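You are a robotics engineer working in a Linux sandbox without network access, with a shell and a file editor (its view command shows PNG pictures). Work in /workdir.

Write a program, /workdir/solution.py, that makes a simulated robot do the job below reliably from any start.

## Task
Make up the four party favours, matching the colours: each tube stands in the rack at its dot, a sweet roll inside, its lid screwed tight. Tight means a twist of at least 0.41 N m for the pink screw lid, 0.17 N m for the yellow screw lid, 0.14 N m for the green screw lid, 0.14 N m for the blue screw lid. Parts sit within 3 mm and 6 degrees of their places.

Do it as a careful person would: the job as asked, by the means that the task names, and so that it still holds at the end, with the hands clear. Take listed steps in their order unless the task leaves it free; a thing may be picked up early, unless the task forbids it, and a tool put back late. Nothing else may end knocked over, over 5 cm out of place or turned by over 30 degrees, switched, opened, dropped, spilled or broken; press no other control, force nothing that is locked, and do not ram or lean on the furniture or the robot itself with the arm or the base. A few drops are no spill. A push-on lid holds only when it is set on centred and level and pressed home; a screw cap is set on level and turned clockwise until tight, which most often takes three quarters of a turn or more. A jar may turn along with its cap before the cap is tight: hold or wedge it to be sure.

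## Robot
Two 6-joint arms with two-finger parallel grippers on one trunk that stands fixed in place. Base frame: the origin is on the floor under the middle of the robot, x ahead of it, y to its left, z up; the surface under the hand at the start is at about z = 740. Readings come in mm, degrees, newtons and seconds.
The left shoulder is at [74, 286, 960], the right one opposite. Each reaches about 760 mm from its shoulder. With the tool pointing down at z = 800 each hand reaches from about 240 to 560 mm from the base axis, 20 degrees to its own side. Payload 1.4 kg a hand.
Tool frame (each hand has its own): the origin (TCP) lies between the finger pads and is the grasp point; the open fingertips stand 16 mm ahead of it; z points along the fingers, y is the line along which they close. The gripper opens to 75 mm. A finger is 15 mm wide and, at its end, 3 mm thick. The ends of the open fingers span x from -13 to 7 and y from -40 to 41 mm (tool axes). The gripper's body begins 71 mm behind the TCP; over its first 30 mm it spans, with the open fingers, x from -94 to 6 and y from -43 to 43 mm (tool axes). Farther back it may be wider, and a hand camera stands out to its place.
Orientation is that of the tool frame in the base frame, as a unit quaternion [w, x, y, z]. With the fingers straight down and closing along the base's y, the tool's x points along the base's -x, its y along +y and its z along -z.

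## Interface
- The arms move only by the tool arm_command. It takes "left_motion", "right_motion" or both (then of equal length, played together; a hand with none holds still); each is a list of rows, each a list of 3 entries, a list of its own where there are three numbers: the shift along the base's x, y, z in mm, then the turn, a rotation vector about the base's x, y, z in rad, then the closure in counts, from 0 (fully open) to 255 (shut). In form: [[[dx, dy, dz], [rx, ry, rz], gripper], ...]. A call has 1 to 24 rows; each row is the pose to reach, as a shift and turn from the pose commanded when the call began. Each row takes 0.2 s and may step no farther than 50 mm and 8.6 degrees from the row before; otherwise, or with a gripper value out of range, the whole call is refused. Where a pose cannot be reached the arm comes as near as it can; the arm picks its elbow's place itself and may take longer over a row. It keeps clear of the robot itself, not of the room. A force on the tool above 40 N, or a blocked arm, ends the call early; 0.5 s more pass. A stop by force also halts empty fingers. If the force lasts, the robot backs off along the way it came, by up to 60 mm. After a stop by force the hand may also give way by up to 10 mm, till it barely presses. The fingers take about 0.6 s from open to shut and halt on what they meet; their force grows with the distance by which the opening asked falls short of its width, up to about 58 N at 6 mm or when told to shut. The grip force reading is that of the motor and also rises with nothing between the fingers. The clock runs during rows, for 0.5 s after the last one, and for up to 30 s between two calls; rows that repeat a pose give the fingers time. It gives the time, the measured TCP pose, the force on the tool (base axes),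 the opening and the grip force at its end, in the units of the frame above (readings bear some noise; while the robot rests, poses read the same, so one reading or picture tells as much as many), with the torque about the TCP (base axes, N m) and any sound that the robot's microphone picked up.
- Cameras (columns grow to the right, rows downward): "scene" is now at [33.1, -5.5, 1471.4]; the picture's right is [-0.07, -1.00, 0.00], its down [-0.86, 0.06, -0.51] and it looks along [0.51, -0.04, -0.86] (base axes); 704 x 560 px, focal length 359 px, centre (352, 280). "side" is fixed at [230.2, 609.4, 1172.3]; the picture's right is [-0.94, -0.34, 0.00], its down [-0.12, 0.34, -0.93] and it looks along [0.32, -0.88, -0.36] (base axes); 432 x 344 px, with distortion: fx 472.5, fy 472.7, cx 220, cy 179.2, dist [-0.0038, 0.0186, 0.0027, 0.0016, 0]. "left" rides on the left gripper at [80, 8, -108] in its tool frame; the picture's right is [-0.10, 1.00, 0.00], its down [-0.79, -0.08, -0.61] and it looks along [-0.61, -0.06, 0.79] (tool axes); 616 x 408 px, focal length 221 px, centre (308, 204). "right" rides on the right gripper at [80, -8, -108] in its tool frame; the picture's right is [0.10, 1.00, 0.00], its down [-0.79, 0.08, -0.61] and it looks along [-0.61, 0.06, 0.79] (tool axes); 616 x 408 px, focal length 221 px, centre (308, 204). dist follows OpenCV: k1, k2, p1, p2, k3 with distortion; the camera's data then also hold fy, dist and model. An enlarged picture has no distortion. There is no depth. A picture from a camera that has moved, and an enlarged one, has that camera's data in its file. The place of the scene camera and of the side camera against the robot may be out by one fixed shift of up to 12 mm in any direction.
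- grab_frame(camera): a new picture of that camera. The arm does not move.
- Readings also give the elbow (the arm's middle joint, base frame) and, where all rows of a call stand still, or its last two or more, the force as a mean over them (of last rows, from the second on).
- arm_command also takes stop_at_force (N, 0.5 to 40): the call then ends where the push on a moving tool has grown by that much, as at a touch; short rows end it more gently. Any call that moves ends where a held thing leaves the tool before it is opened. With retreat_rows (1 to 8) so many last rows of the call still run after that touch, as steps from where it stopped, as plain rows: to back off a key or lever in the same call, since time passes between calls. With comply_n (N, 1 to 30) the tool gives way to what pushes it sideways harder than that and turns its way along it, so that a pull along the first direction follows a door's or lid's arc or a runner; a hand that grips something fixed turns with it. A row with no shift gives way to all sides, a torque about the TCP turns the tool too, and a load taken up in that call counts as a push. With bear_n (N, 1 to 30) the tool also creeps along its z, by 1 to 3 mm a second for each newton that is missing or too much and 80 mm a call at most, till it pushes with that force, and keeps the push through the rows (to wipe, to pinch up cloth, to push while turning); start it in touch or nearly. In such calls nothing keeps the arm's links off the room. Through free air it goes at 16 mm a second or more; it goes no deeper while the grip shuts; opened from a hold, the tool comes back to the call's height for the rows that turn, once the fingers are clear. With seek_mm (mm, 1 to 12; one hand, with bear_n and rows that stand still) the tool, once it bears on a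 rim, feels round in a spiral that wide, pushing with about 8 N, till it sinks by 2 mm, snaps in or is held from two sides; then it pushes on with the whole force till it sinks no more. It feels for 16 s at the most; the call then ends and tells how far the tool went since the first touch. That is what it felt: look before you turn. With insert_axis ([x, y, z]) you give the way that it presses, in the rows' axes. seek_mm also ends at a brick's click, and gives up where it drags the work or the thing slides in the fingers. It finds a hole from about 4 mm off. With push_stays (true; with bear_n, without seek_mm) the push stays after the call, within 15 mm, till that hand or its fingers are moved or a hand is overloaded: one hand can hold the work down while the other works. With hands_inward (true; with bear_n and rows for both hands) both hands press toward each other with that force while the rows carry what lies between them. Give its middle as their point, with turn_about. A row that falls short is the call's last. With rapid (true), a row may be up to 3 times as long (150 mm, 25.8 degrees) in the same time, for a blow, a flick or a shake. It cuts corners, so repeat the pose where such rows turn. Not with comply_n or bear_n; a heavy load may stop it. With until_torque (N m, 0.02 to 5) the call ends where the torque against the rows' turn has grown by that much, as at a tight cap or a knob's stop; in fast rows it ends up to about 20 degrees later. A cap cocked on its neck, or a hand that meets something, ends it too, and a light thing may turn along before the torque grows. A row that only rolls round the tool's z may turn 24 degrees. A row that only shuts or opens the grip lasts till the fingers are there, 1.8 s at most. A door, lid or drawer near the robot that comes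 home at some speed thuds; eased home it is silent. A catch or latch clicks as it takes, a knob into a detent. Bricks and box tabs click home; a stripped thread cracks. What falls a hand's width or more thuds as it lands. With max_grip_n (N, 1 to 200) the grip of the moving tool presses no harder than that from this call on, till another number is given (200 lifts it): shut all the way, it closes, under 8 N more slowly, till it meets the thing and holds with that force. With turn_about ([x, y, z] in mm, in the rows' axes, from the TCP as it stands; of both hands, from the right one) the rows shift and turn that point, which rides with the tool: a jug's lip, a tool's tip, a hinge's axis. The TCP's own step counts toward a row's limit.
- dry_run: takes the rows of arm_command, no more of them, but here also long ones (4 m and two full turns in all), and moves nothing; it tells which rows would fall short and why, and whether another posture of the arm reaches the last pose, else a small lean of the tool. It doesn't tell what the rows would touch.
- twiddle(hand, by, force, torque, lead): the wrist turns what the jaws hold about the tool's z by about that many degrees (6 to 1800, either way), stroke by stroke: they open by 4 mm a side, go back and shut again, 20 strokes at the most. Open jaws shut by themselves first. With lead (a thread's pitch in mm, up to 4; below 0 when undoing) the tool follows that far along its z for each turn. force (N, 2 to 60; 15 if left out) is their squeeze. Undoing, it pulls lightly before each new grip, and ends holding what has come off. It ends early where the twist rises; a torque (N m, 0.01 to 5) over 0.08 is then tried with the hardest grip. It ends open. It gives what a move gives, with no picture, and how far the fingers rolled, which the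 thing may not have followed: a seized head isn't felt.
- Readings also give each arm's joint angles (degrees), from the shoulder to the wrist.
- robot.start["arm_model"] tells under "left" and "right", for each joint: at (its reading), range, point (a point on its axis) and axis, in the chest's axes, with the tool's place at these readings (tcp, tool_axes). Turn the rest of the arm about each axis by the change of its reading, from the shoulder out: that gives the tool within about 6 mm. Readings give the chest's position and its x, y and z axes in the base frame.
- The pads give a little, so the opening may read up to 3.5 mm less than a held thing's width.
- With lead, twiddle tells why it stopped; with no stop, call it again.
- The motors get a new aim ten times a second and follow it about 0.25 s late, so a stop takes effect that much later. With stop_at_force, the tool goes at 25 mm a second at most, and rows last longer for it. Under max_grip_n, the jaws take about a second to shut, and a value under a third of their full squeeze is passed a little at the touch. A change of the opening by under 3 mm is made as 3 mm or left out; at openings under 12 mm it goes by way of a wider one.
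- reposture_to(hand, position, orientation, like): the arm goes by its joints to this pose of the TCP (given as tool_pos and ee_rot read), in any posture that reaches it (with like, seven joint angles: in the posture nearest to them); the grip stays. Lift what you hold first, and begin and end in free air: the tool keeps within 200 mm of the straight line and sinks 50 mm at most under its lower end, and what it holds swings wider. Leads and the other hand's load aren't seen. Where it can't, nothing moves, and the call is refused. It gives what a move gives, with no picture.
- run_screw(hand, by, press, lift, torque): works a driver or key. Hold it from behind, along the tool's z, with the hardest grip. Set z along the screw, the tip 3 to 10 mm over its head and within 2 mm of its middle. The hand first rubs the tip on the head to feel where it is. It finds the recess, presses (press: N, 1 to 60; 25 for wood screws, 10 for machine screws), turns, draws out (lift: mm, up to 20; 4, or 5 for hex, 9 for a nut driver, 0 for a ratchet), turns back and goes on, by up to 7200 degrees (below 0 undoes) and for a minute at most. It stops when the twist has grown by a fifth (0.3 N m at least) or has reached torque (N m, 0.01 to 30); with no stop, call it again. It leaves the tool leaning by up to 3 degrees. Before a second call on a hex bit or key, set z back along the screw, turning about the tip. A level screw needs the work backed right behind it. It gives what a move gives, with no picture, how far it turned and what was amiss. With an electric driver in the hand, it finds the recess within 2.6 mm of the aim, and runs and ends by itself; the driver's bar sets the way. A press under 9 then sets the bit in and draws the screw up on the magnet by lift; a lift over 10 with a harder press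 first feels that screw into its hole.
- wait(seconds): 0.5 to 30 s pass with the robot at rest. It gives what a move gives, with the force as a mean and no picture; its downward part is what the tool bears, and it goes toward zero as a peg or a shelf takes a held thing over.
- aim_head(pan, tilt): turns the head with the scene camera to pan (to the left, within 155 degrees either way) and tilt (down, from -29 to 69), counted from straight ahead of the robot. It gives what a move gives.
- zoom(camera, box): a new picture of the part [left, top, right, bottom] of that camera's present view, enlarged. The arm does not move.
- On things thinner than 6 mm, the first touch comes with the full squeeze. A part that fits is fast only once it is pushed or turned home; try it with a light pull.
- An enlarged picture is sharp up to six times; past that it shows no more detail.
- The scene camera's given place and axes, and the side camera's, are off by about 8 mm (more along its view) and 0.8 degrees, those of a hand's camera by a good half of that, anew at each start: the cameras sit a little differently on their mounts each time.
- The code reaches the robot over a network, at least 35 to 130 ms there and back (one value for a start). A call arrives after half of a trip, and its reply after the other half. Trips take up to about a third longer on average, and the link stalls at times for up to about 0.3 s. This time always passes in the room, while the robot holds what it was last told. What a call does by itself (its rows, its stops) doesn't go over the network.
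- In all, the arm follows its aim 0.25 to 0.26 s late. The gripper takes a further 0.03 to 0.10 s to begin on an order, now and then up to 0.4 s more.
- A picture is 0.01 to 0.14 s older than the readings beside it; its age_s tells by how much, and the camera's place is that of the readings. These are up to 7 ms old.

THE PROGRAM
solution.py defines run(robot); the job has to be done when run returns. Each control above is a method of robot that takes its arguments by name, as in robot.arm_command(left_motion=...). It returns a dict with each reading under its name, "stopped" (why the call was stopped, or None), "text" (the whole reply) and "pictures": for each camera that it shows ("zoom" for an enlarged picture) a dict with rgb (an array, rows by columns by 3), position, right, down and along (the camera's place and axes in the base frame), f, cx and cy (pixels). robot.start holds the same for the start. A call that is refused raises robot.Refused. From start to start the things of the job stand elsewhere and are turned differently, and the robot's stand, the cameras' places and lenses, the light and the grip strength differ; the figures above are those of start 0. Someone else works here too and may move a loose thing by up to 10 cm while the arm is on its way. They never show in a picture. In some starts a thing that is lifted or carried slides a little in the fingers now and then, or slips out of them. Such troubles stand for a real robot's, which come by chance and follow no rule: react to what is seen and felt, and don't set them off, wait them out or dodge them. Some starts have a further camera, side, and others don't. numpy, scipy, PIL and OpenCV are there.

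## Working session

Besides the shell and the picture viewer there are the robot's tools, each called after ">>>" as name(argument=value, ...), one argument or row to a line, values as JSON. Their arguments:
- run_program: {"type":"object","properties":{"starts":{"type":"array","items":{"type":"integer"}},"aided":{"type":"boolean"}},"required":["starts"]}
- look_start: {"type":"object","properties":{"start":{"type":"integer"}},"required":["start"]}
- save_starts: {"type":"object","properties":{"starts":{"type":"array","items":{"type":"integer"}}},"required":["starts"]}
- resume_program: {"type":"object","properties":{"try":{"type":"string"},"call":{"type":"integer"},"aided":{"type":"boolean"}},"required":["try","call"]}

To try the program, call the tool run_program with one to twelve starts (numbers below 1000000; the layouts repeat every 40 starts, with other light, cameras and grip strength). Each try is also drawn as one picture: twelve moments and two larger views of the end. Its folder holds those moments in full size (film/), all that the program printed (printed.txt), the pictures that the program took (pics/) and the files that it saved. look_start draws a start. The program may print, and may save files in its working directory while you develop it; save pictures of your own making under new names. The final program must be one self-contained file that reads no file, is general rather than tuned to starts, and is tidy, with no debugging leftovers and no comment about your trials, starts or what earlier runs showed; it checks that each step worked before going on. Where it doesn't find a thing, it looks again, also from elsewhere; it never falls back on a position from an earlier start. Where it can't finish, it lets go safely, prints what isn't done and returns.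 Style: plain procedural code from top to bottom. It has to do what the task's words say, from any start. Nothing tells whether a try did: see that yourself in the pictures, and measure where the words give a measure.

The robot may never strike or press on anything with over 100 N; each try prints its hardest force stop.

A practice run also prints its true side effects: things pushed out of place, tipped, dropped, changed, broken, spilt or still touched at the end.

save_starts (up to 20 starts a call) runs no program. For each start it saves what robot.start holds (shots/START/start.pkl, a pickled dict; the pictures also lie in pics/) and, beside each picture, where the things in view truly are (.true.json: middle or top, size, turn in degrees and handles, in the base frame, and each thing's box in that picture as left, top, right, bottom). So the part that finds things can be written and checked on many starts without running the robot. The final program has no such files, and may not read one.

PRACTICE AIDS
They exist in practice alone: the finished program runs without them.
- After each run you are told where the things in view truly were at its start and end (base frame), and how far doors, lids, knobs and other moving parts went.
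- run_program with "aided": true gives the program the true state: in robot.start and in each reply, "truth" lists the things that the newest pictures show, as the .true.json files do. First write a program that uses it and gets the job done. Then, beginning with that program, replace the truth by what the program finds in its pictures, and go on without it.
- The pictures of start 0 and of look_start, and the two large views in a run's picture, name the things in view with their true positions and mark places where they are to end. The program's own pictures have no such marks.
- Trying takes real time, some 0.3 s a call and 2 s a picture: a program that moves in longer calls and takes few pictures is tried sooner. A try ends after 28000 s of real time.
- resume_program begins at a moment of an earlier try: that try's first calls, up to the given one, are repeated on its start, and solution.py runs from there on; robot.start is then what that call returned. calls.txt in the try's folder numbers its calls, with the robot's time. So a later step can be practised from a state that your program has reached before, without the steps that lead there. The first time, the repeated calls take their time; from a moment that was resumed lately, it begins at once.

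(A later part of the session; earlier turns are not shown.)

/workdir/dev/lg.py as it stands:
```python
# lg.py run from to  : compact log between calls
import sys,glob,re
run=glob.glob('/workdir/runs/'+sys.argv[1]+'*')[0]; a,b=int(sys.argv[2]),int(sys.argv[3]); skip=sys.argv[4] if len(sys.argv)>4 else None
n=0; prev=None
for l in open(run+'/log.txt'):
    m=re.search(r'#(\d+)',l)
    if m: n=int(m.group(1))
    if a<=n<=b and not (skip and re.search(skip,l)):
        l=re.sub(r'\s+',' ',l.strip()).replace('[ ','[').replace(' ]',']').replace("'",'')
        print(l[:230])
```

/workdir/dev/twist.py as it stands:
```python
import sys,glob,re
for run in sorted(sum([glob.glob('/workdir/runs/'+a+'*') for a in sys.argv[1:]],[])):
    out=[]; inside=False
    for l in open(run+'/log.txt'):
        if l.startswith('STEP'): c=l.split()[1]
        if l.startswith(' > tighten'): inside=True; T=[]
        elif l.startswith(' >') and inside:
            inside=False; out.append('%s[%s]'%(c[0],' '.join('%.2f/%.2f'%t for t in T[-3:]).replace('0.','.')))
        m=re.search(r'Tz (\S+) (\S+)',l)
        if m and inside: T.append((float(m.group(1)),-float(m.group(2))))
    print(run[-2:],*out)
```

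```bash
cd /workdir/dev; python3 lg.py 027_start70 30 52 | cut -c1-190;  python3 twist.py 026 | tail -15
```

```text
#30 1106.6 l n2 [245.5 431.4 1018.6] err [-0.5 0.5 0.2] 0.3 j6 -32 F [0. -0.1 -0.8] Tz -0.04 -0.02 gap 58.1 0.2
#31 1110.0 l n14 [390.8 247.1 880.8] err [0.5 -0. -1.2] 0.5 j6 -42 F [-0.7 0.6 -1.2] Tz 0.03 -0.01 gap 58.1 0.0
fit #32 pink capped q0.94 [387. 249.6 740.5] moved [-3. 2.7 0.5] lean [0.3 0.2] lid 80.5 lid [394, 241, 829] y-88 t0 | roll [392, 240, 782] y117 t0 | tube [394, 241, 785] y-54 t0
learn l pink capped [-3. 2.7 0.5] -> [-2.5 2.2 0.4] [0.2 0.2]
#33 1111.3 l n2 [387.1 249.3 859.7] err [-0.8 -0.1 -0.7] 0.2 j6 -43 F [-0.8 -0.3 0.8] Tz 0.02 0.03 gap 58.1 0.0
> close_in
fit #34 pink capped q0.81 [387.7 250. 740.2] moved [0.1 0.9 -0.2] lean [0.1 0.2] lid 80.2 lid [394, 241, 829] y-88 t0 | roll [392, 240, 782] y117 t0 | tube [394, 241, 785] y-54 t0
#35 1113.4 l n2 [388. 250.6 836.3] err [0. 0.3 1.1] 0.3 j6 -44 F [0.6 -0.4 0.3] Tz 0.0 0.0 gap 58.1 0.1 {stop_at_force: 20}
#36 1115.2 l n3 [388.4 250.4 836.] err [0.4 -0.2 -0.3] 0.2 j6 -44 F [1.6 -0.5 3.9] Tz -0.03 -0.01 gap 40.0 34.6 {max_grip_n: 40}
> lift
#37 1116.7 l n4 [388. 250.5 856.9] err [-0.4 0.1 -1.1] 0.2 j6 -44 F [-0.5 -0.5 -2.2] Tz 0.02 -0.01 gap 40.0 34.5
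fit #38 pink capped q0.98 [386.7 250.1 760.7] moved [0.2 -0.4 -0.4] lean [0.8 -0.1] lid 80.4 lid [395, 242, 850] y-88 t1 | roll [392, 241, 803] y117 t1 | tube [394, 241, 806] y-55 t1
> check_tube_follows
TROUBLE #39 the pink filled isnt where it was
fit #39 pink filled q0.27 [387.4 248.9 740.6] moved [-0.2 -1.1 0.4] lean [0.3 0.2] lid [395, 242, 850] y-88 t1 | roll [392, 241, 803] y117 t1 | tube [394, 241, 806] y-55 t1
> set_on_table
#40 1121.1 l n16 [375.5 -0.4 868.3] err [0.7 -1. 2.1] 0.5 j6 -1 F [-2.3 2.9 -0.5] Tz -0.01 0.0 gap 40.0 35.0
fit #41 pink capped q1.14 [376.1 -1. 772.4] moved [-0.1 0.1 0.2] lean [-0.2 0.1] lid 80.2 lid [383, -7, 860] y-75 t0 | roll [381, -8, 813] y130 t0 | tube [383, -7, 816] y-42 t0
#42 1122.4 l n2 [374.8 0.8 853.9] err [0.1 0.3 -0.1] 0.4 j6 -1 F [3.4 -3. 0.3] Tz 0.01 -0.02 gap 40.0 34.9
> lower_till_touch
#43 1124.7 l n16 [374.8 0.9 837.5] err [0. 0.1 28.6] 0.1 j6 -1 F [-2.4 2. -0.1] Tz -0.01 0.0 gap 40.0 34.3 {stop_at_force: 6} stopped in row 8 (left hand): the force on the tool changed by a
#44 1126.3 l n5 [374.4 1.1 836.6] err [-0.4 0.2 3.1] 0.0 j6 -1 F [3.8 -3.6 7.3] Tz 0.02 0.02 gap 40.0 35.1
#45 1127.7 l n4 [374.6 1.5 837.1] err [0.2 0.4 -2.5] 0.1 j6 -1 F [-2.3 2.3 1.2] Tz 0.03 0.0 gap 40.0 35.0
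> let_go
#46 1128.9 l n2 [374.6 1.3 836.9] err [0. -0.2 -0.2] 0.4 j6 -1 F [-0.4 -0.2 0.9] Tz -0.03 -0.01 gap 54.8 0.0
#47 1130.6 l n5 [374.5 1.7 876.9] err [-0.1 0.4 -2.1] 0.1 j6 -1 F [0.6 0.4 -1.6] Tz 0.01 0.0 gap 54.8 0.1
#48 1132.2 l n5 [375.4 1.3 917.3] err [0.9 -0.4 0.4] 0.2 j6 -1 F [-2.8 3.6 -1.7] Tz -0.01 0.0 gap 54.8 0.0
#49 1137.1 l n21 [244.3 430.7 1019.3] err [-1. 0.5 1.6] 0.3 j6 -32 F [1.5 -0.7 1.] Tz 0.01 0.06 gap 54.8 0.0
SURVEY #51 rack [587.1 -38.4] p:cap[375 0]0.94 y:rac[592 -5]1.00 g:rac[581 -71]1.00 b:rac[571 -136]1.00
true pink lid [381, -7, 829] y-75 t0 | roll [379, -8, 782] y130 t0 | tube [381, -7, 785] y-42 t0
STEP pink right room 8 screw
> screw_down
> approach
#52 1139.8 r n2 [240.7 -411.7 1019.5] err [-0.4 0.2 0.] 0.2 j6 -32 F [0.9 -0.4 -0.6] Tz 0.0 -0.01 gap 59.9 0.1
62 p[.59/.52 .64/.52 .70/.66] y[.31/.25 .36/.27 .61/.52] b[.23/.25 .26/.20 .44/.45] g[.18/.18 .26/.26 .46/.34]
63 y[.31/.26 .30/.28 .49/.38] g[.29/.21 .26/.20 .59/.52] p[.51/.44 .63/.48 .65/.59] b[.25/.20 .16/.22 .63/.54]
64 y[.33/.25 .33/.28 .55/.46] p[.44/.41 .57/.47 .65/.57] g[.30/.20 .26/.25 .63/.59] b[.29/.20 .28/.22 .58/.53]
65 p[.57/.54 .60/.56 .69/.65] y[.34/.28 .33/.27 .50/.41] g[.25/.19 .26/.27 .41/.27] b[.29/.19 .33/.24 .58/.48]
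66 p[.51/.44 .56/.50 .62/.59] b[.24/.29 .29/.31 .47/.45]
68 p[.54/.47 .60/.54 .71/.64] y[.28/.25 .34/.31 .50/.43] g[.25/.22 .26/.20 .43/.33] b[.24/.14 .31/.27 .39/.34]
69 p[.51/.41 .57/.51 .65/.60] y[.32/.23 .32/.29 .69/.57] g[.27/.22 .24/.17 .58/.53] b[.29/.21 .23/.16 .45/.34]
70 y[.32/.29 .34/.33 .34/.41] g[.26/.17 .32/.21 .62/.52] b[.29/.24 .27/.19 .59/.53]
71 p[.48/.47 .61/.54 .67/.60] y[.31/.20 .33/.33 .46/.42] g[.32/.27 .25/.18 .58/.47] b[.28/.18 .31/.25 .64/.55]
72 p[.51/.45 .63/.52 .71/.62] y[.31/.23 .36/.29 .53/.39] g[.28/.17 .19/.18 .49/.38] b[.23/.19 .26/.24 .50/.41]
73 p[.55/.46 .64/.54 .65/.55] y[.29/.26 .33/.25 .53/.40] b[.25/.21 .23/.20 .53/.43] g[.12/.06 .25/.16 .48/.40]
74 p[.62/.45 .62/.52 .74/.57] y[.31/.26 .25/.29 .55/.49] g[.22/.20 .26/.19 .60/.47] b[.32/.20 .39/.26 .47/.37]
```

```bash
cd /workdir; cp -r src bak/src8; ls; wc -l src/*.py; cat build.sh; cat src/p1_model.py
```

```text
__pycache__
bak
build.sh
dev
pics
runs
shots
solution.py
src
start0
   86 src/dbg.py
  160 src/p1_model.py
  314 src/p2_vision.py
  138 src/p3_map.py
  261 src/p4_plan.py
  288 src/p5_motion.py
  422 src/p6_job.py
 1669 total
#!/bin/bash
# build.sh [dbg]
cd /workdir
cat src/p[1-9]_*.py > solution.py
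if [ "$1" = dbg ]; then cat src/dbg.py >> solution.py; [ -n "$2" ] && cat $2 >> solution.py; fi
python3 -m py_compile solution.py && wc -l solution.py
"""Make up four party favours.

Each tube is filled and closed on the table, tightened in the air between the two hands and then
stood in the rack. The scene camera maps the table; the hand cameras guide every grasp and placing.
Lengths are in mm, angles in degrees. A thing is a dict: kind, colour, foot (middle of its
underside) and frame (its axes as columns, z along the thing).
"""
import contextlib
import itertools
import math

import cv2
import numpy as np
from scipy.optimize import linear_sum_assignment
from scipy.spatial.transform import Rotation

# ---------------------------------------------------------------- the job and its parts

COLOURS = ('pink', 'yellow', 'green', 'blue')
TIGHT = {'pink': 0.41, 'yellow': 0.17, 'green': 0.14, 'blue': 0.14}
# The loose things of one colour at first, once the roll is in, and once the lid is on.
STAGES = (('lid', 'roll', 'tube'), ('lid', 'filled'), ('capped',))
TABLE = 740.0
UP = np.array([0.0, 0.0, 1.0])

# Cylinders: radius, lower end, upper end, and the radius of a closed end's face.
BAND = (17.2, 46.0, 64.0, 0.0)
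LID = (20.65, 0.5, 17.5, 20.2)
ROLL = (10.6, 0.5, 75.3, 10.25)
WALL = (17.0, 3.3, 46.0, 0.0)
TUBE_FLOOR = 4.0
LID_SEAT = 76.0
LID_REST = 80.0
# Radius and height of the whole thing, and the height and force at which it is gripped.
BULK = {'lid': (20.5, 18), 'roll': (10.5, 76), 'tube': (17, 90), 'filled': (17, 90), 'capped': (20.5, 96)}
GRIP = {'lid': (11, 42), 'roll': (69, 15), 'tube': (70, 30), 'filled': (70, 30), 'capped': (87, 40)}
HOLD_HEIGHT = 20.0
RACK_HALF = np.array([134.4, 35.7])
RACK_TOP = 34.0
HOLES = (-99.0, -33.0, 33.0, 99.0)
HOLE_RADIUS = 17.7
HOLE_FLOOR = 8.0
DOT_OFFSET = -26.8
DOT_RADIUS = 6.6
# Middle and half width of each colour's hue, and its least saturation.
HUES = {'pink': (326, 32, 0.17), 'yellow': (52, 13, 0.42), 'green': (128, 36, 0.17), 'blue': (224, 22, 0.30),
        'brown': (20, 19, 0.25)}

# ---------------------------------------------------------------- geometry of the robot

SIDE = {'left': 1, 'right': -1}
# The elbow is kept well short of straight, where the arm is weak and its readings are poor.
JOINT_LOW = np.array([-148, -88, 36, -84, 2, -114.0])
JOINT_HIGH = np.array([173, 118, 170, 87, 178, 114.0])
JOINT_MIDDLE = np.array([20, 35, 80, 35, 90, 0.0])
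WRIST = np.array([44, 0, 166.4])
CAMERA = np.array([80.0, 0.0, -108.0])
# The trunk's front upper edge (x, z), and balls in the tool frame that must stay clear of it.
TRUNK = np.array([142.0, 829.0])
BALLS = np.array([[86, 0, -115, 55], [-44, 0, -166, 100], [-44, 0, -80, 128]])
DOWN = np.diag([-1.0, 1.0, -1.0])
PINCH = np.array([0.0, 0.0, 8.0])
# What sets the readings apart from the map. For each arm: every joint's zero, the change of that over
# 60 degrees, and a shift; for both: the shift of the map. First their likely sizes, then their values.
ERROR_SIZES = np.array(([0.5, 0.4, 0.4, 2, 2, 2] + [0.4] * 6 + [5] * 3) * 2 + [18, 18])
ERRORS = np.zeros(len(ERROR_SIZES))


def unit(v):
    return np.asarray(v, float) / np.linalg.norm(v)


def turn(axis, angle):
    return Rotation.from_rotvec(unit(axis) * math.radians(angle)).as_matrix()


def onto(a, b):
    """The least rotation that lays the unit vector a onto b."""
    axis = np.cross(a, b)
    return turn(axis + [1e-12, 0, 0], math.degrees(math.atan2(np.linalg.norm(axis), a @ b)))


def angle_between(a, b):
    return math.degrees(math.atan2(np.linalg.norm(np.cross(a, b)), a @ b))


def heading(v):
    return math.degrees(math.atan2(v[1], v[0]))


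def attitude(yaw, tilt):
    """Tool axes with the fingers leaning from straight down by tilt, towards yaw."""
    return turn(UP, yaw) @ turn([0, 1, 0], -tilt) @ DOWN


def shoulder(hand):
    return np.array([60.0, 300.0 * SIDE[hand], 960.0])


def joints(hand, p, R):
    """The six joint angles for a tool pose; beyond the arm's length the elbow is straight."""
    wrist = p - R @ WRIST - shoulder(hand)
    azimuth = math.atan2(wrist[1], wrist[0])
    c, s = math.cos(azimuth), math.sin(azimuth)
    M = np.array([[c, s, 0], [-s, c, 0], [0, 0, 1]]) @ R
    pitch = math.atan2(-M[2, 2], M[0, 2])
    swing = math.asin(min(max(M[1, 2], -1), 1))
    roll = math.atan2(M[1, 0], M[1, 1])
    out = math.hypot(wrist[0], wrist[1]) - 20 - 74 * math.cos(pitch)
    high = wrist[2] + 74 * math.sin(pitch)
    upper, fore = 264.0, math.hypot(245, 60)
    span = min(max(math.hypot(out, high), 100), upper + fore - 0.01)
    lift = math.pi / 2 - math.atan2(high, out) - math.acos((upper ** 2 + span ** 2 - fore ** 2) / (2 * upper * span))
    elbow = math.pi - math.acos((upper ** 2 + fore ** 2 - span ** 2) / (2 * upper * fore)) + math.atan2(60, 245)
    side = SIDE[hand]
    return np.degrees([-side * azimuth, lift, elbow, pitch - lift - elbow + math.pi / 2,
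                       math.pi / 2 + side * swing, -side * roll])


def error_effects(hand, p, R, lever=0.0):
    """How each of the errors shifts a point that rides with the tool, and how it turns it, in rad."""
    q, wrist = joints(hand, p, R), p - R @ WRIST
    out = unit((wrist - shoulder(hand)) * [1, 1, 0])
    across = np.array([-out[1], out[0], 0])
    pitched = unit(R[:, 2] - (R[:, 2] @ across) * across)
    hinge = shoulder(hand) + 20 * out
    elbow = hinge + 264 * (math.cos(math.radians(q[1])) * UP + math.sin(math.radians(q[1])) * out)
    pivots = np.array([shoulder(hand), hinge, elbow, wrist - 74 * pitched, wrist, wrist])
    axes = np.radians([UP, across, across, across, pitched[2] * out - (pitched @ out) * UP, R[:, 2]])
    turns = np.hstack([np.cross(axes, p + lever - pivots), axes]).T
    own = np.hstack([turns, turns * (q - JOINT_MIDDLE) / 60, np.eye(6, 3)])
    return np.hstack([own * (hand == 'left'), own * (hand == 'right'), np.eye(6, 2)])


def on_map(hand, p, R):
    """The pose on the map at which a hand is when it reads this pose."""
    error = error_effects(hand, p, R) @ ERRORS
    return p + error[:3], Rotation.from_rotvec(error[3:]).as_matrix() @ R


def as_read(hand, p, R, rounds=3):
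    """The pose that a hand reads when it is at this pose on the map."""
    read = p, R
    for _ in range(rounds):
        error = error_effects(hand, *read) @ ERRORS
        read = p - error[:3], Rotation.from_rotvec(-error[3:]).as_matrix() @ R
    return read


def reachable(hand, p, R, spare=0.0):
    """Whether the arm reaches the pose with spare mm of reach, and some of each joint's range, left over."""
    p, R = as_read(hand, p, R, 1)
    outward = unit((p - shoulder(hand)) * [1, 1, 0])
    for q in (joints(hand, p, R), joints(hand, p + spare * outward, R)):
        # The wrist meets its stop early where it is bent further than it reads.
        q[3] += max(ERRORS[3 if hand == 'left' else 18], 0)
        if (q < JOINT_LOW + spare / 4).any() or (q > JOINT_HIGH - spare / 4).any():
            return False
    beyond = np.maximum((p + BALLS[:, :3] @ R.T)[:, ::2] - TRUNK, 0)
    return (np.hypot(*beyond.T) > BALLS[:, 3] + spare * 0.7).all()
```

```bash
cd /workdir; cat src/p2_vision.py
```

```text
# ---------------------------------------------------------------- finding things in a picture

def thing_at(kind, colour, foot, frame=np.eye(3)):
    return {'kind': kind, 'colour': colour, 'foot': np.asarray(foot, float), 'frame': frame, 'lid': LID_SEAT}


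def upright(thing):
    return thing['frame'][2, 2] > 0.8


def lying(kind, colour, yaw, place=np.zeros(2)):
    """A thing on its side with its middle over a place, pointing towards yaw."""
    frame = turn(UP, yaw) @ turn([0, 1, 0], 87.5 if kind == 'capped' else 90)
    radius, height = BULK[kind]
    return thing_at(kind, colour, [*place[:2], TABLE + radius - 1.5 * (kind == 'capped')] - frame[:, 2] * height / 2, frame)


def point_on(thing, height):
    return thing['foot'] + height * thing['frame'][:, 2]


def cylinders(thing):
    """The coloured cylinders of a thing. The first gives its place; the third may look grey behind the clear wall."""
    inside = (ROLL[0], ROLL[1] + TUBE_FLOOR, ROLL[2] + TUBE_FLOOR, ROLL[3])
    plain = (ROLL[0], inside[2] - 6, *inside[2:]) if upright(thing) else inside
    lid = (LID[0], thing['lid'] + LID[1], thing['lid'] + LID[2], LID[3])
    return {'lid': [LID], 'roll': [ROLL], 'tube': [BAND], 'filled': [BAND, plain, inside],
            'capped': [BAND, lid, inside]}[thing['kind']]


def middle(thing):
    return point_on(thing, RACK_TOP if thing['kind'] == 'rack' else sum(cylinders(thing)[0][1:3]) / 2)


def body_points(thing):
    """Points on the outside of a thing; a closed tube widens from its foot to its lid."""
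    radius, height = BULK[thing['kind']]
    levels = np.linspace([WALL[0] if thing['kind'] == 'capped' else radius, 0], [radius, height], 4)
    points = [(r * math.cos(a), r * math.sin(a), z) for a in np.arange(10) * math.pi / 5 for r, z in levels]
    return thing['foot'] + np.array(points) @ thing['frame'].T


def end_for_end(thing):
    """A lying thing turned round about its coloured middle."""
    spin = turn(UP, 180)
    return {**thing, 'foot': middle(thing) + spin @ (thing['foot'] - middle(thing)), 'frame': spin @ thing['frame']}


def project(cam, points):
    d = np.asarray(points, float) - cam['position']
    depth = np.maximum(d @ cam['along'], 1.0)
    return np.stack([cam['f'] * (d @ cam['right']) / depth + cam['cx'] - 0.5,
                     cam['f'] * (d @ cam['down']) / depth + cam['cy'] - 0.5], -1)


def ray(cam, pixel):
    return (cam['along'] + cam['right'] * (pixel[0] + 0.5 - cam['cx']) / cam['f']
            + cam['down'] * (pixel[1] + 0.5 - cam['cy']) / cam['f'])


def on_level(cam, direction, z):
    return cam['position'] + direction * (z - cam['position'][2]) / direction[2]


def pixels_per_mm(cam, point):
    return cam['f'] / max((point - cam['position']) @ cam['along'], 30.0)


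def develop(cam):
    """The picture with its white set right, and how strongly each pixel shows each colour."""
    rgb = cam['rgb'].astype(np.float32)
    low, high = rgb.min(2), rgb.max(2)
    pale = high - low <= max(0.25, np.percentile((high - low) / (high + 1), 10)) * high
    pale &= low >= np.percentile(low[pale], 70)
    image = cv2.GaussianBlur(rgb * (200 / np.maximum(np.median(rgb[pale], 0), 1)), (0, 0), 0.8)
    h, s, v = cv2.split(cv2.cvtColor(image / 200, cv2.COLOR_RGB2HSV))
    cam = {**cam, 'image': image, 'saturation': s, 'value': v, 'shown': np.ones_like(v)}
    for colour, (hue, span, least) in HUES.items():
        # Pink pales where the picture is overexposed.
        tint = np.where(high > 248, 2 * s, s) if colour == 'pink' else s
        cam[colour] = (np.clip((span - np.abs((h - hue + 180) % 360 - 180)) / 4, 0, 1)
                       * np.clip((tint - least) / 0.1 + 0.5, 0, 1) * np.clip((v - 0.12) / 0.08, 0, 1))
    cam['brown'] *= np.clip((0.8 - v) / 0.1, 0, 1)
    return cam


def sample(image, pixels):
    pixels = np.asarray(pixels, np.float32)
    return cv2.remap(image, pixels[..., 0], pixels[..., 1], cv2.INTER_LINEAR, borderMode=cv2.BORDER_REPLICATE)


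def cylinder_edges(eye, foot, axis, cylinder, n=28):
    """Points on a cylinder's visible edges, with each edge's direction and outward side."""
    radius, low, high, face = cylinder
    height = (eye - foot) @ axis
    towards = unit(eye - foot - height * axis + 1e-6)
    limit = math.acos(min(radius / max((eye - foot) @ towards, 1e-6), 1.0))
    rows = []
    for level, sign in ((low, -1), (high, 1)):
        if face and (height - level) * sign > 0:
            rows += [(a, face, level, 0, 0) for a in np.linspace(limit, 2 * math.pi - limit, n + 2)[1:-1]]
        else:
            rows += [(a, radius, level, sign, 0) for a in np.linspace(-limit, limit, n + 2)[1:-1]]
    for side in (-1, 1):
        levels = np.linspace(low, high, 2 + (n // 4 if high - low < 30 else n * 2 // 3))[1:-1]
        rows += [(side * limit, radius, level, 0, 1) for level in levels]
    angle, radius, level, sign, straight = np.array(rows).T[:, :, None]
    radial = np.cos(angle) * towards + np.sin(angle) * np.cross(axis, towards)
    return (foot + radius * radial + level * axis, np.where(straight, axis, np.cross(axis, radial)),
            np.where(sign, sign * axis, radial))


def rack_circles(rack):
    """Points round the rack's holes and dots, with the outward direction at each."""
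    circles = []
    for x, (y, radius, n) in itertools.product(HOLES, ((0, HOLE_RADIUS, 40), (DOT_OFFSET, DOT_RADIUS, 16))):
        angle = np.arange(n) * 2 * math.pi / n
        radial = np.stack([np.cos(angle), np.sin(angle), np.zeros(n)], 1) @ rack['frame'].T
        circles.append((rack['foot'] + rack['frame'] @ [x, y, RACK_TOP] + radius * radial, radial))
    return circles


def rack_edges(eye, rack, fine):
    """The same for the rack; a fine fit leaves out its foot, which lies in shadow."""
    eye = (eye - rack['foot']) @ rack['frame']
    rows = []
    for k, sign in itertools.product((0, 1), (-1, 1)):
        out, along = sign * np.eye(3)[k], np.eye(3)[1 - k]
        facing = eye @ out > RACK_HALF[k]
        if not (fine and facing):
            for t in np.arange(3 - RACK_HALF[1 - k], RACK_HALF[1 - k], 6):
                rows.append((out * RACK_HALF[k] + t * along + (not facing) * RACK_TOP * UP, along, -UP if facing else out))
    points, along, out = np.array(rows).transpose(1, 0, 2) @ rack['frame'].T
    return [(points + rack['foot'], along, out)] + [
        (rim, np.cross(rack['frame'][:, 2], radial), -radial) for rim, radial in rack_circles(rack)]


def thing_edges(eye, thing, fine):
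    """All edges of a thing, and which of them bound its colour; the clear wall serves a fine fit only."""
    if thing['kind'] == 'rack':
        edges = rack_edges(eye, thing, fine)
    else:
        parts = cylinders(thing)[:2 if thing['kind'] == 'capped' else 1]
        edges = [cylinder_edges(eye, thing['foot'], thing['frame'][:, 2], part) for part in parts]
    coloured = sum(len(edge[0]) for edge in edges)
    if fine and thing['kind'] in ('tube', 'filled', 'capped'):
        wall = cylinder_edges(eye, thing['foot'], thing['frame'][:, 2], WALL)
        edges.append([column[wall[2] @ thing['frame'][:, 2] < 0.5] for column in wall])
    points, along, out = (np.vstack(column) for column in zip(*edges))
    return points, along, out, np.arange(len(points)) < coloured


def hull(cam, points):
    return cv2.convexHull(project(cam, points).astype(np.float32))[:, 0]


def silhouette(cam, thing):
    """Polygons that cover the thing's coloured parts in the picture."""
    if thing['kind'] == 'rack':
        corners = np.array(list(itertools.product((-1, 1), (-1, 1), (0, 1)))) * [*RACK_HALF, RACK_TOP]
        return [hull(cam, thing['foot'] + corners @ thing['frame'].T)]
    polygons = []
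    for part in cylinders(thing):
        points = cylinder_edges(cam['position'], thing['foot'], thing['frame'][:, 2], part, 12)[0]
        polygons.append(hull(cam, points) if part[3] else project(cam, np.vstack([points[:12], points[23:11:-1]])))
    return polygons


def paint(shape, polygons):
    canvas = np.zeros(shape, np.uint8)
    for polygon in polygons:
        cv2.fillPoly(canvas, [np.round(polygon * 8).astype(np.int32)], 1, shift=3)
    return canvas


def hide(cam, *bodies):
    """The picture with what lies behind these sets of points marked as not shown."""
    return {**cam, 'shown': cam['shown'] * (1 - paint(cam['shown'].shape, [hull(cam, points) for points in bodies]))}


def spots(cam, thing, within):
    """Slide the thing's silhouette over its colour; yields the thing where it matches, with the match, best first.

    That is done in a view that faces the thing squarely, or the rack's top."""
    flat, sight = thing['kind'] == 'rack', middle(thing) - cam['position']
    along = -thing['frame'][:, 2] if flat else unit(sight)
    right = unit(cam['right'] - (cam['right'] @ along) * along)
    scale = 0.5 if flat else 1.0
    view = {'position': cam['position'], 'along': along, 'right': right, 'down': np.cross(along, right),
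            'f': scale * sight @ along, 'cx': 0.5, 'cy': 0.5}
    polygons = silhouette(view, thing)
    rim, far = 4, int(within * scale) + 1
    corner = np.floor(np.vstack(polygons).min(0)) - rim - 1
    w, h = np.minimum(np.vstack(polygons).max(0) - corner + rim + 2, 500).astype(int)
    whole = paint((h, w), [polygon - corner for polygon in polygons])
    if 'dots' in thing:
        whole &= 1 - paint((h, w), [project(view, points) - corner for points, _ in rack_circles(thing)])
    inside = whole & paint((h, w), [polygon - corner for polygon in polygons[:2]])
    ring = cv2.dilate(whole, np.ones((2 * rim + 1, 2 * rim + 1), np.uint8)) - whole
    grid = np.stack(np.meshgrid(np.arange(-far, w + far), np.arange(-far, h + far)), -1) + corner
    pixels = project(cam, cam['position'] + view['f'] * along + grid @ [right, view['down']]).astype(np.float32)
    shown, coloured = (cv2.remap(layer, pixels, None, cv2.INTER_LINEAR) for layer in (cam['shown'], cam[thing['colour']]))
    shares = []
    for area in (inside.astype(np.float32), ring.astype(np.float32)):
        in_view = cv2.matchTemplate(shown, area, cv2.TM_CCORR)
        least = max(0.6 * in_view[far, far], 0.08 * area.sum() + 1)
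        shares.append(cv2.matchTemplate(coloured * shown, area, cv2.TM_CCORR) / np.maximum(in_view, least))
    matches = shares[0] - shares[1]
    while True:
        _, match, _, at = cv2.minMaxLoc(matches)
        yield {**thing, 'foot': thing['foot'] + (np.array(at) - far) @ [right, view['down']] / scale}, match
        cv2.circle(matches, at, 7, -1, -1)


def spot(cam, thing, within):
    return next(spots(cam, thing, within))


def recolour(cam, thing):
    """The picture with the thing's colour told anew: by what lies inside its silhouette and what lies round it."""
    inside = paint(cam['shown'].shape, silhouette(cam, thing))
    depth = cv2.distanceTransform(inside, cv2.DIST_L2, 3) - cv2.distanceTransform(1 - inside, cv2.DIST_L2, 3)
    depth /= pixels_per_mm(cam, middle(thing))
    code = np.minimum(1.5 * np.sqrt(cam['image']), 31).astype(int) @ [1024, 32, 1]
    own, around = (np.bincount(code[area], cam['shown'][area], 32768)[code] / max(area.sum(), 1)
                   for area in (depth > 1, (depth < -1.5) & (depth > -7)))
    likeness = (own + 0.002 * cam[thing['colour']]) / (own + around + 0.002)
    return {**cam, thing['colour']: cv2.GaussianBlur(likeness.astype(np.float32), (0, 0), 0.8)}


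def edge_offsets(image, pixels, normals, reach):
    """How far along each normal the strongest edge lies, and its strength; of a mask, only where it ends."""
    t = np.arange(-reach - 1, reach + 1.01, 0.5)
    profile = sample(image, pixels[:, None] + t[None, :, None] * normals[:, None])
    fall = profile[:, :-2] - profile[:, 2:]
    slope = np.linalg.norm(fall, axis=2) / 40 if image.ndim == 3 else np.maximum(fall, 0) * 3
    t = t[1:-1]
    k = np.clip((slope * np.exp(-0.5 * (t / reach) ** 2)).argmax(1), 1, len(t) - 2)
    before, peak, after = (slope[np.arange(len(k)), k + j] for j in (-1, 0, 1))
    offset = t[k] + 0.5 * np.clip(0.5 * (before - after) / np.minimum(before - 2 * peak + after, -1e-6), -1, 1)
    return offset, np.where(np.abs(offset) < reach - 0.3, np.minimum(peak, 1), 0)


def fit_edges(cam, mask, model, x, prior, noise, reaches):
    """Parameters that lay a model's edges on the picture's, and the share of edges then found.

    The model gives a view and edges for its parameters; it is led in on the mask, then set on the picture."""
    size = np.array(mask.shape[::-1])
    for reach, fine in [(r, False) for r in reaches] + [(r, True) for r in (4, 3, 2.5, 2, 2)]:
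        view, points, along, out, coloured = model(x, fine)
        pixels = project(view, points)
        normals = (project(view, points + 0.1 * along) - pixels)[:, ::-1] * [1, -1]
        normals /= np.linalg.norm(normals, axis=1, keepdims=True) + 1e-9
        normals *= np.where(((project(view, points + 0.1 * out) - pixels) * normals).sum(1) < 0, -1, 1)[:, None]
        offset, weight = edge_offsets(cam['image'] if fine else mask, pixels, normals, reach)
        in_view = ((pixels > 2) & (pixels < size - 3)).all(1) & (sample(cam['shown'], [pixels + 2 * normals])[0] > 0.5)
        weight = weight * in_view * (sample(mask, [pixels - 2.5 * normals])[0] > 0.4 * coloured - 0.01 if fine else 1)
        J = np.zeros((len(pixels), len(x)))
        for j, nudge in enumerate(1e-3 * np.eye(len(x))):
            moved = project(*model(x + nudge, fine)[:2])
            if len(moved) == len(pixels):
                J[:, j] = ((moved - pixels) * normals).sum(1) / 1e-3
        step = np.zeros(len(x))
        for share in (0.6, 0.3, 0.15):
            w = (weight / noise) ** 2 / (1 + ((offset - J @ step) / max(reach * share, 0.35)) ** 2)
            step = np.linalg.solve(J.T @ (w[:, None] * J) + np.diag(prior ** -2.0), J.T @ (w * offset) - x / prior ** 2)
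        x = x + step
    found = (weight > 0.15) & (np.abs(offset - J @ step) < 0.9)
    shares = [(found & edges).sum() / max((in_view & edges).sum(), 40) for edges in (coloured, ~coloured)]
    return x, shares[0] * (1 + 0.4 * shares[1])


def fit(cam, thing, doubts=(60, 0.05, 0.05), start=np.zeros(3)):
    """The thing set exactly on its edges, and the fit's quality.

    The doubts tell how far it may be off to the side, in height and in lean; the fit starts from a shift."""
    pivot = middle(thing)

    def moved(x):
        spin = Rotation.from_rotvec(thing['frame'] @ np.radians(x[3:6])).as_matrix()
        return {**thing, 'foot': pivot + x[:3] + spin @ (thing['foot'] - pivot), 'frame': spin @ thing['frame'],
                'lid': thing['lid'] + x[6]}

    aside, height, lean = doubts
    scale = pixels_per_mm(cam, pivot)
    prior = np.array([aside, aside, height, *np.where(np.abs(thing['frame'][2]) > 0.9, 20, lean), 12])
    reach = max(4.0, (6 if thing['kind'] == 'rack' else 3) * scale)
    x, quality = fit_edges(cam, cam[thing['colour']], lambda x, fine: (cam, *thing_edges(cam['position'], moved(x), fine)),
                           np.append(start, np.zeros(4)), prior, max(1.2, scale / 2), (reach, reach, reach * 0.6 + 1, 4))
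    return moved(x), quality * (LID_SEAT - 6 < moved(x)['lid'] < LID_REST + 12)


def mounted(hand, p, R, mount):
    """Place and axes of a hand's camera, given how it sits off its nominal place."""
    side = SIDE[hand]
    axes = np.array([[-0.0973 * side, 0.9953, 0], [-0.7870, -0.0770 * side, -0.6121], [-0.6092, -0.0594 * side, 0.7908]])
    right, down, along = axes @ (R @ Rotation.from_rotvec(np.radians(mount[3:])).as_matrix()).T
    return {'position': p + R @ (CAMERA + [0, 7.75 * side, 0] + mount[:3]), 'right': right, 'down': down, 'along': along}


def fit_mount(hand, cam, gap):
    """How a hand's camera sits on its mount, from the edges of the open fingers, and the fit's quality."""
    lines = [([8, 0, 14.2], [-6.5, 0, 14.9], 5, -1), ([-6.5, 0, 14.9], [-33, 0, -22], 14, -1),
             ([7, 1.4, 16], [7, 6.4, -11], 12, 1), ([7, 6.5, -13], [7, 12, -26], 6, 1)]
    rows = []
    for side, (start, end, n, outer) in itertools.product((-1, 1), lines):
        start, end = (np.array([start, end]) + [0, gap / 2, 0]) * [1, side, 1]
        rows += [(start + t * (end - start), unit(end - start), [0, side * outer, 0]) for t in np.linspace(0, 1, n + 2)[1:-1]]
    edges = (*np.array(rows).transpose(1, 0, 2), np.ones(len(rows), bool))
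    dark = np.clip((0.4 - cam['value']) / 0.12, 0, 1)
    return fit_edges(cam, dark, lambda x, fine: ({**cam, **mounted(hand, np.zeros(3), np.eye(3), x)}, *edges),
                     np.zeros(6), np.array([5, 5, 6, 0.1, 0.1, 0.1]), 0.5, (50, 50, 30, 20, 10, 5))
```

```bash
cd /workdir; cat src/p3_map.py
```

```text
# ---------------------------------------------------------------- mapping the table

AREA = np.array([[150.0, -480.0], [790.0, 420.0]])
CELL = 3.0


def patches(cam, colour, least):
    """Direction and size of each patch of a colour that lies on the table and covers so many square mm."""
    mask = cv2.dilate((cam[colour] > 0.4).astype(np.uint8), np.ones((5, 5)))
    count, _, stats, centres = cv2.connectedComponentsWithStats(mask)
    found = []
    for k in range(1, count):
        point = on_level(cam, ray(cam, centres[k]), TABLE + 30)
        scale = pixels_per_mm(cam, point)
        if (point[:2] > AREA[0]).all() and (point[:2] < AREA[1]).all() and stats[k, 4] > least * scale ** 2:
            found.append((ray(cam, centres[k]), max(stats[k, 2:4]) / scale / 2))
    return found


def at_level(cam, seen, thing):
    """What was seen, slid along the line of sight to the height at which the thing is."""
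    slide = on_level(cam, middle(seen) - cam['position'], middle(thing)[2]) - middle(seen)
    return {**seen, 'foot': seen['foot'] + slide}


def best_match(cam, patch, poses):
    """Try a thing in several poses on a patch of its colour; returns the best of them and its match."""
    direction, size = patch
    tries = []
    for thing in poses:
        start = thing['foot'] + on_level(cam, direction, middle(thing)[2]) - middle(thing)
        seen, match = spot(cam, {**thing, 'foot': start}, min(size, 70))
        tries.append((at_level(cam, seen, thing), match))
    return max(tries, key=lambda result: result[1])


def judge_rack(cam, start, known):
    """The rack fitted from a start, with how well that is borne out; an unknown one must show its four dots.

    The size at which it appears also tells how far the camera is off along the line of sight."""
    seen, trust = fit(recolour(cam, start), start, (60, 15, 0.05))
    if known:
        dots, plain = known['dots'], seen['frame'][:, 0] @ known['frame'][:, 0] > 0
    else:
        pixels = project(cam, seen['foot'] + np.array([[x, DOT_OFFSET, RACK_TOP] for x in HOLES]) @ seen['frame'].T)
        shown = np.array([sample(cv2.blur(cam[colour], (3, 3)), [pixels])[0] for colour in COLOURS])
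        colours, holes = linear_sum_assignment(-shown)
        dots, plain = {colour: HOLES[k] for colour, k in zip(COLOURS, holes)}, shown[colours, holes].sum() > 2.3
    rack = at_level(cam, seen, start)
    return {**rack, 'dots': dots, 'trust': trust * plain, 'camera_shift': rack['foot'] - seen['foot']}


def find_rack(cam, known):
    """The rack, with the colour of the dot at each hole; it is sought first where it was."""
    rack = judge_rack(cam, known, known) if known else {'trust': 0.0}
    if rack['trust'] < 0.6:
        poses = [thing_at('rack', 'brown', [0, 0, TABLE], turn(UP, yaw)) for yaw in range(0, 180, 4)]
        for patch in patches(cam, 'brown', 6000):
            place, match = best_match(cam, patch, poses)
            for yaw, shift in itertools.product((0, 180), (0, -10, 10) if match > 0.3 else ()):
                start = {**place, 'foot': place['foot'] + shift * place['frame'][:, 0], 'frame': place['frame'] @ turn(UP, yaw)}
                rack = max(rack, judge_rack(cam, start, known), key=lambda rack: rack['trust'])
    return rack if rack['trust'] > (0.3 if known else 0.5) else known


def candidates(cam, colour, kinds, fallen):
    """What each patch of a colour may be, with how well that is borne out and the pixels it covers."""
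    found = []
    for patch, kind in itertools.product(patches(cam, colour, 200), kinds):
        groups = [[thing_at(kind, colour, [0, 0, TABLE])]]
        if fallen:
            groups.append([lying(kind, colour, yaw) for yaw in range(0, 180 if kind in ('lid', 'roll', 'tube') else 360, 15)])
        for poses in groups:
            thing, match = best_match(cam, patch, poses)
            if match > 0.4:
                ways = [thing, end_for_end(thing)] if kind == 'tube' and not upright(thing) else [thing]
                thing, quality = max((fit(cam, way) for way in ways), key=lambda way: way[1])
                trust = spot(cam, thing, 2)[1] * min(quality, 1)
                if trust > 0.2:
                    found.append({**thing, 'trust': trust, 'covers': paint(cam['shown'].shape, silhouette(cam, thing)) > 0})
    return found


def hole(rack, colour):
    return rack['foot'] + rack['frame'] @ [rack['dots'][colour], 0, HOLE_FLOOR]


def least_trust(parts):
    return min([thing['trust'] for thing in parts.values()] or [0])


def find_parts(cam, colour, rack, stages, fallen):
    """The parts of one colour by kind, at the stage that accounts best for the picture."""
    racked = thing_at('capped', colour, hole(rack, colour))
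    if spot(cam, racked, 12)[1] > 0.5:
        return {'racked': {**racked, 'trust': 1.0}}
    found = candidates(cam, colour, set(sum(stages, ())), fallen)
    best, best_worth = {}, 0.0
    for kinds in stages:
        for parts in itertools.product(*([thing for thing in found if thing['kind'] == kind] for kind in kinds)):
            worth = sum(thing['covers'].sum() * (thing['trust'] - 0.35) for thing in parts)
            worth -= sum((a['covers'] & b['covers']).sum() for a, b in itertools.combinations(parts, 2))
            if worth > best_worth:
                best, best_worth = {thing['kind']: thing for thing in parts}, worth
    return best if fallen or least_trust(best) > 0.45 else find_parts(cam, colour, rack, stages, True)


def all_things(world):
    return [world['rack']] + [thing for parts in world['parts'].values() for thing in parts.values()]


def cells(points):
    """Column and row of points on the maps of the table."""
    return (np.asarray(points)[..., :2] - AREA[0]) / CELL


def map_table(cam, things):
    """Two maps in mm: the distance to anything foreign on the table, and to that or the table's edge."""
    x, y = np.meshgrid(*(np.arange(low, high, CELL) for low, high in AREA.T))
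    pixels = project(cam, np.stack([x, y, np.full_like(x, TABLE)], -1))
    known = np.zeros(cam['value'].shape, np.uint8)
    for thing in things:
        known |= paint(known.shape, silhouette(cam, thing) if thing['kind'] == 'rack' else [hull(cam, body_points(thing))])
    margin = 2 * int(7 * pixels_per_mm(cam, np.array([450, 0, TABLE]))) + 1
    bare = np.maximum((cam['saturation'] < 0.18) & (cam['value'] > 0.55), cv2.dilate(known, np.ones((margin, margin))))
    bare = cv2.remap(bare, *pixels.astype(np.float32).transpose(2, 0, 1), cv2.INTER_NEAREST)
    bare = cv2.morphologyEx(cv2.medianBlur(bare, 3), cv2.MORPH_OPEN, np.ones((3, 3)))
    outline = max(cv2.findContours(bare, cv2.RETR_EXTERNAL, cv2.CHAIN_APPROX_SIMPLE)[0], key=cv2.contourArea)
    top = cv2.fillConvexPoly(np.zeros_like(bare), cv2.convexHull(outline), 1)
    foreign = cv2.erode(top, np.ones((5, 5))) & (1 - bare)
    return [CELL * cv2.distanceTransform(free, cv2.DIST_L2, 5) for free in (1 - foreign, top & bare)]


def map_value(grid, points):
    column, row = np.clip(np.round(cells(points)), 0, np.array(grid.shape[::-1]) - 1).astype(int).T
    return grid[row, column]
```

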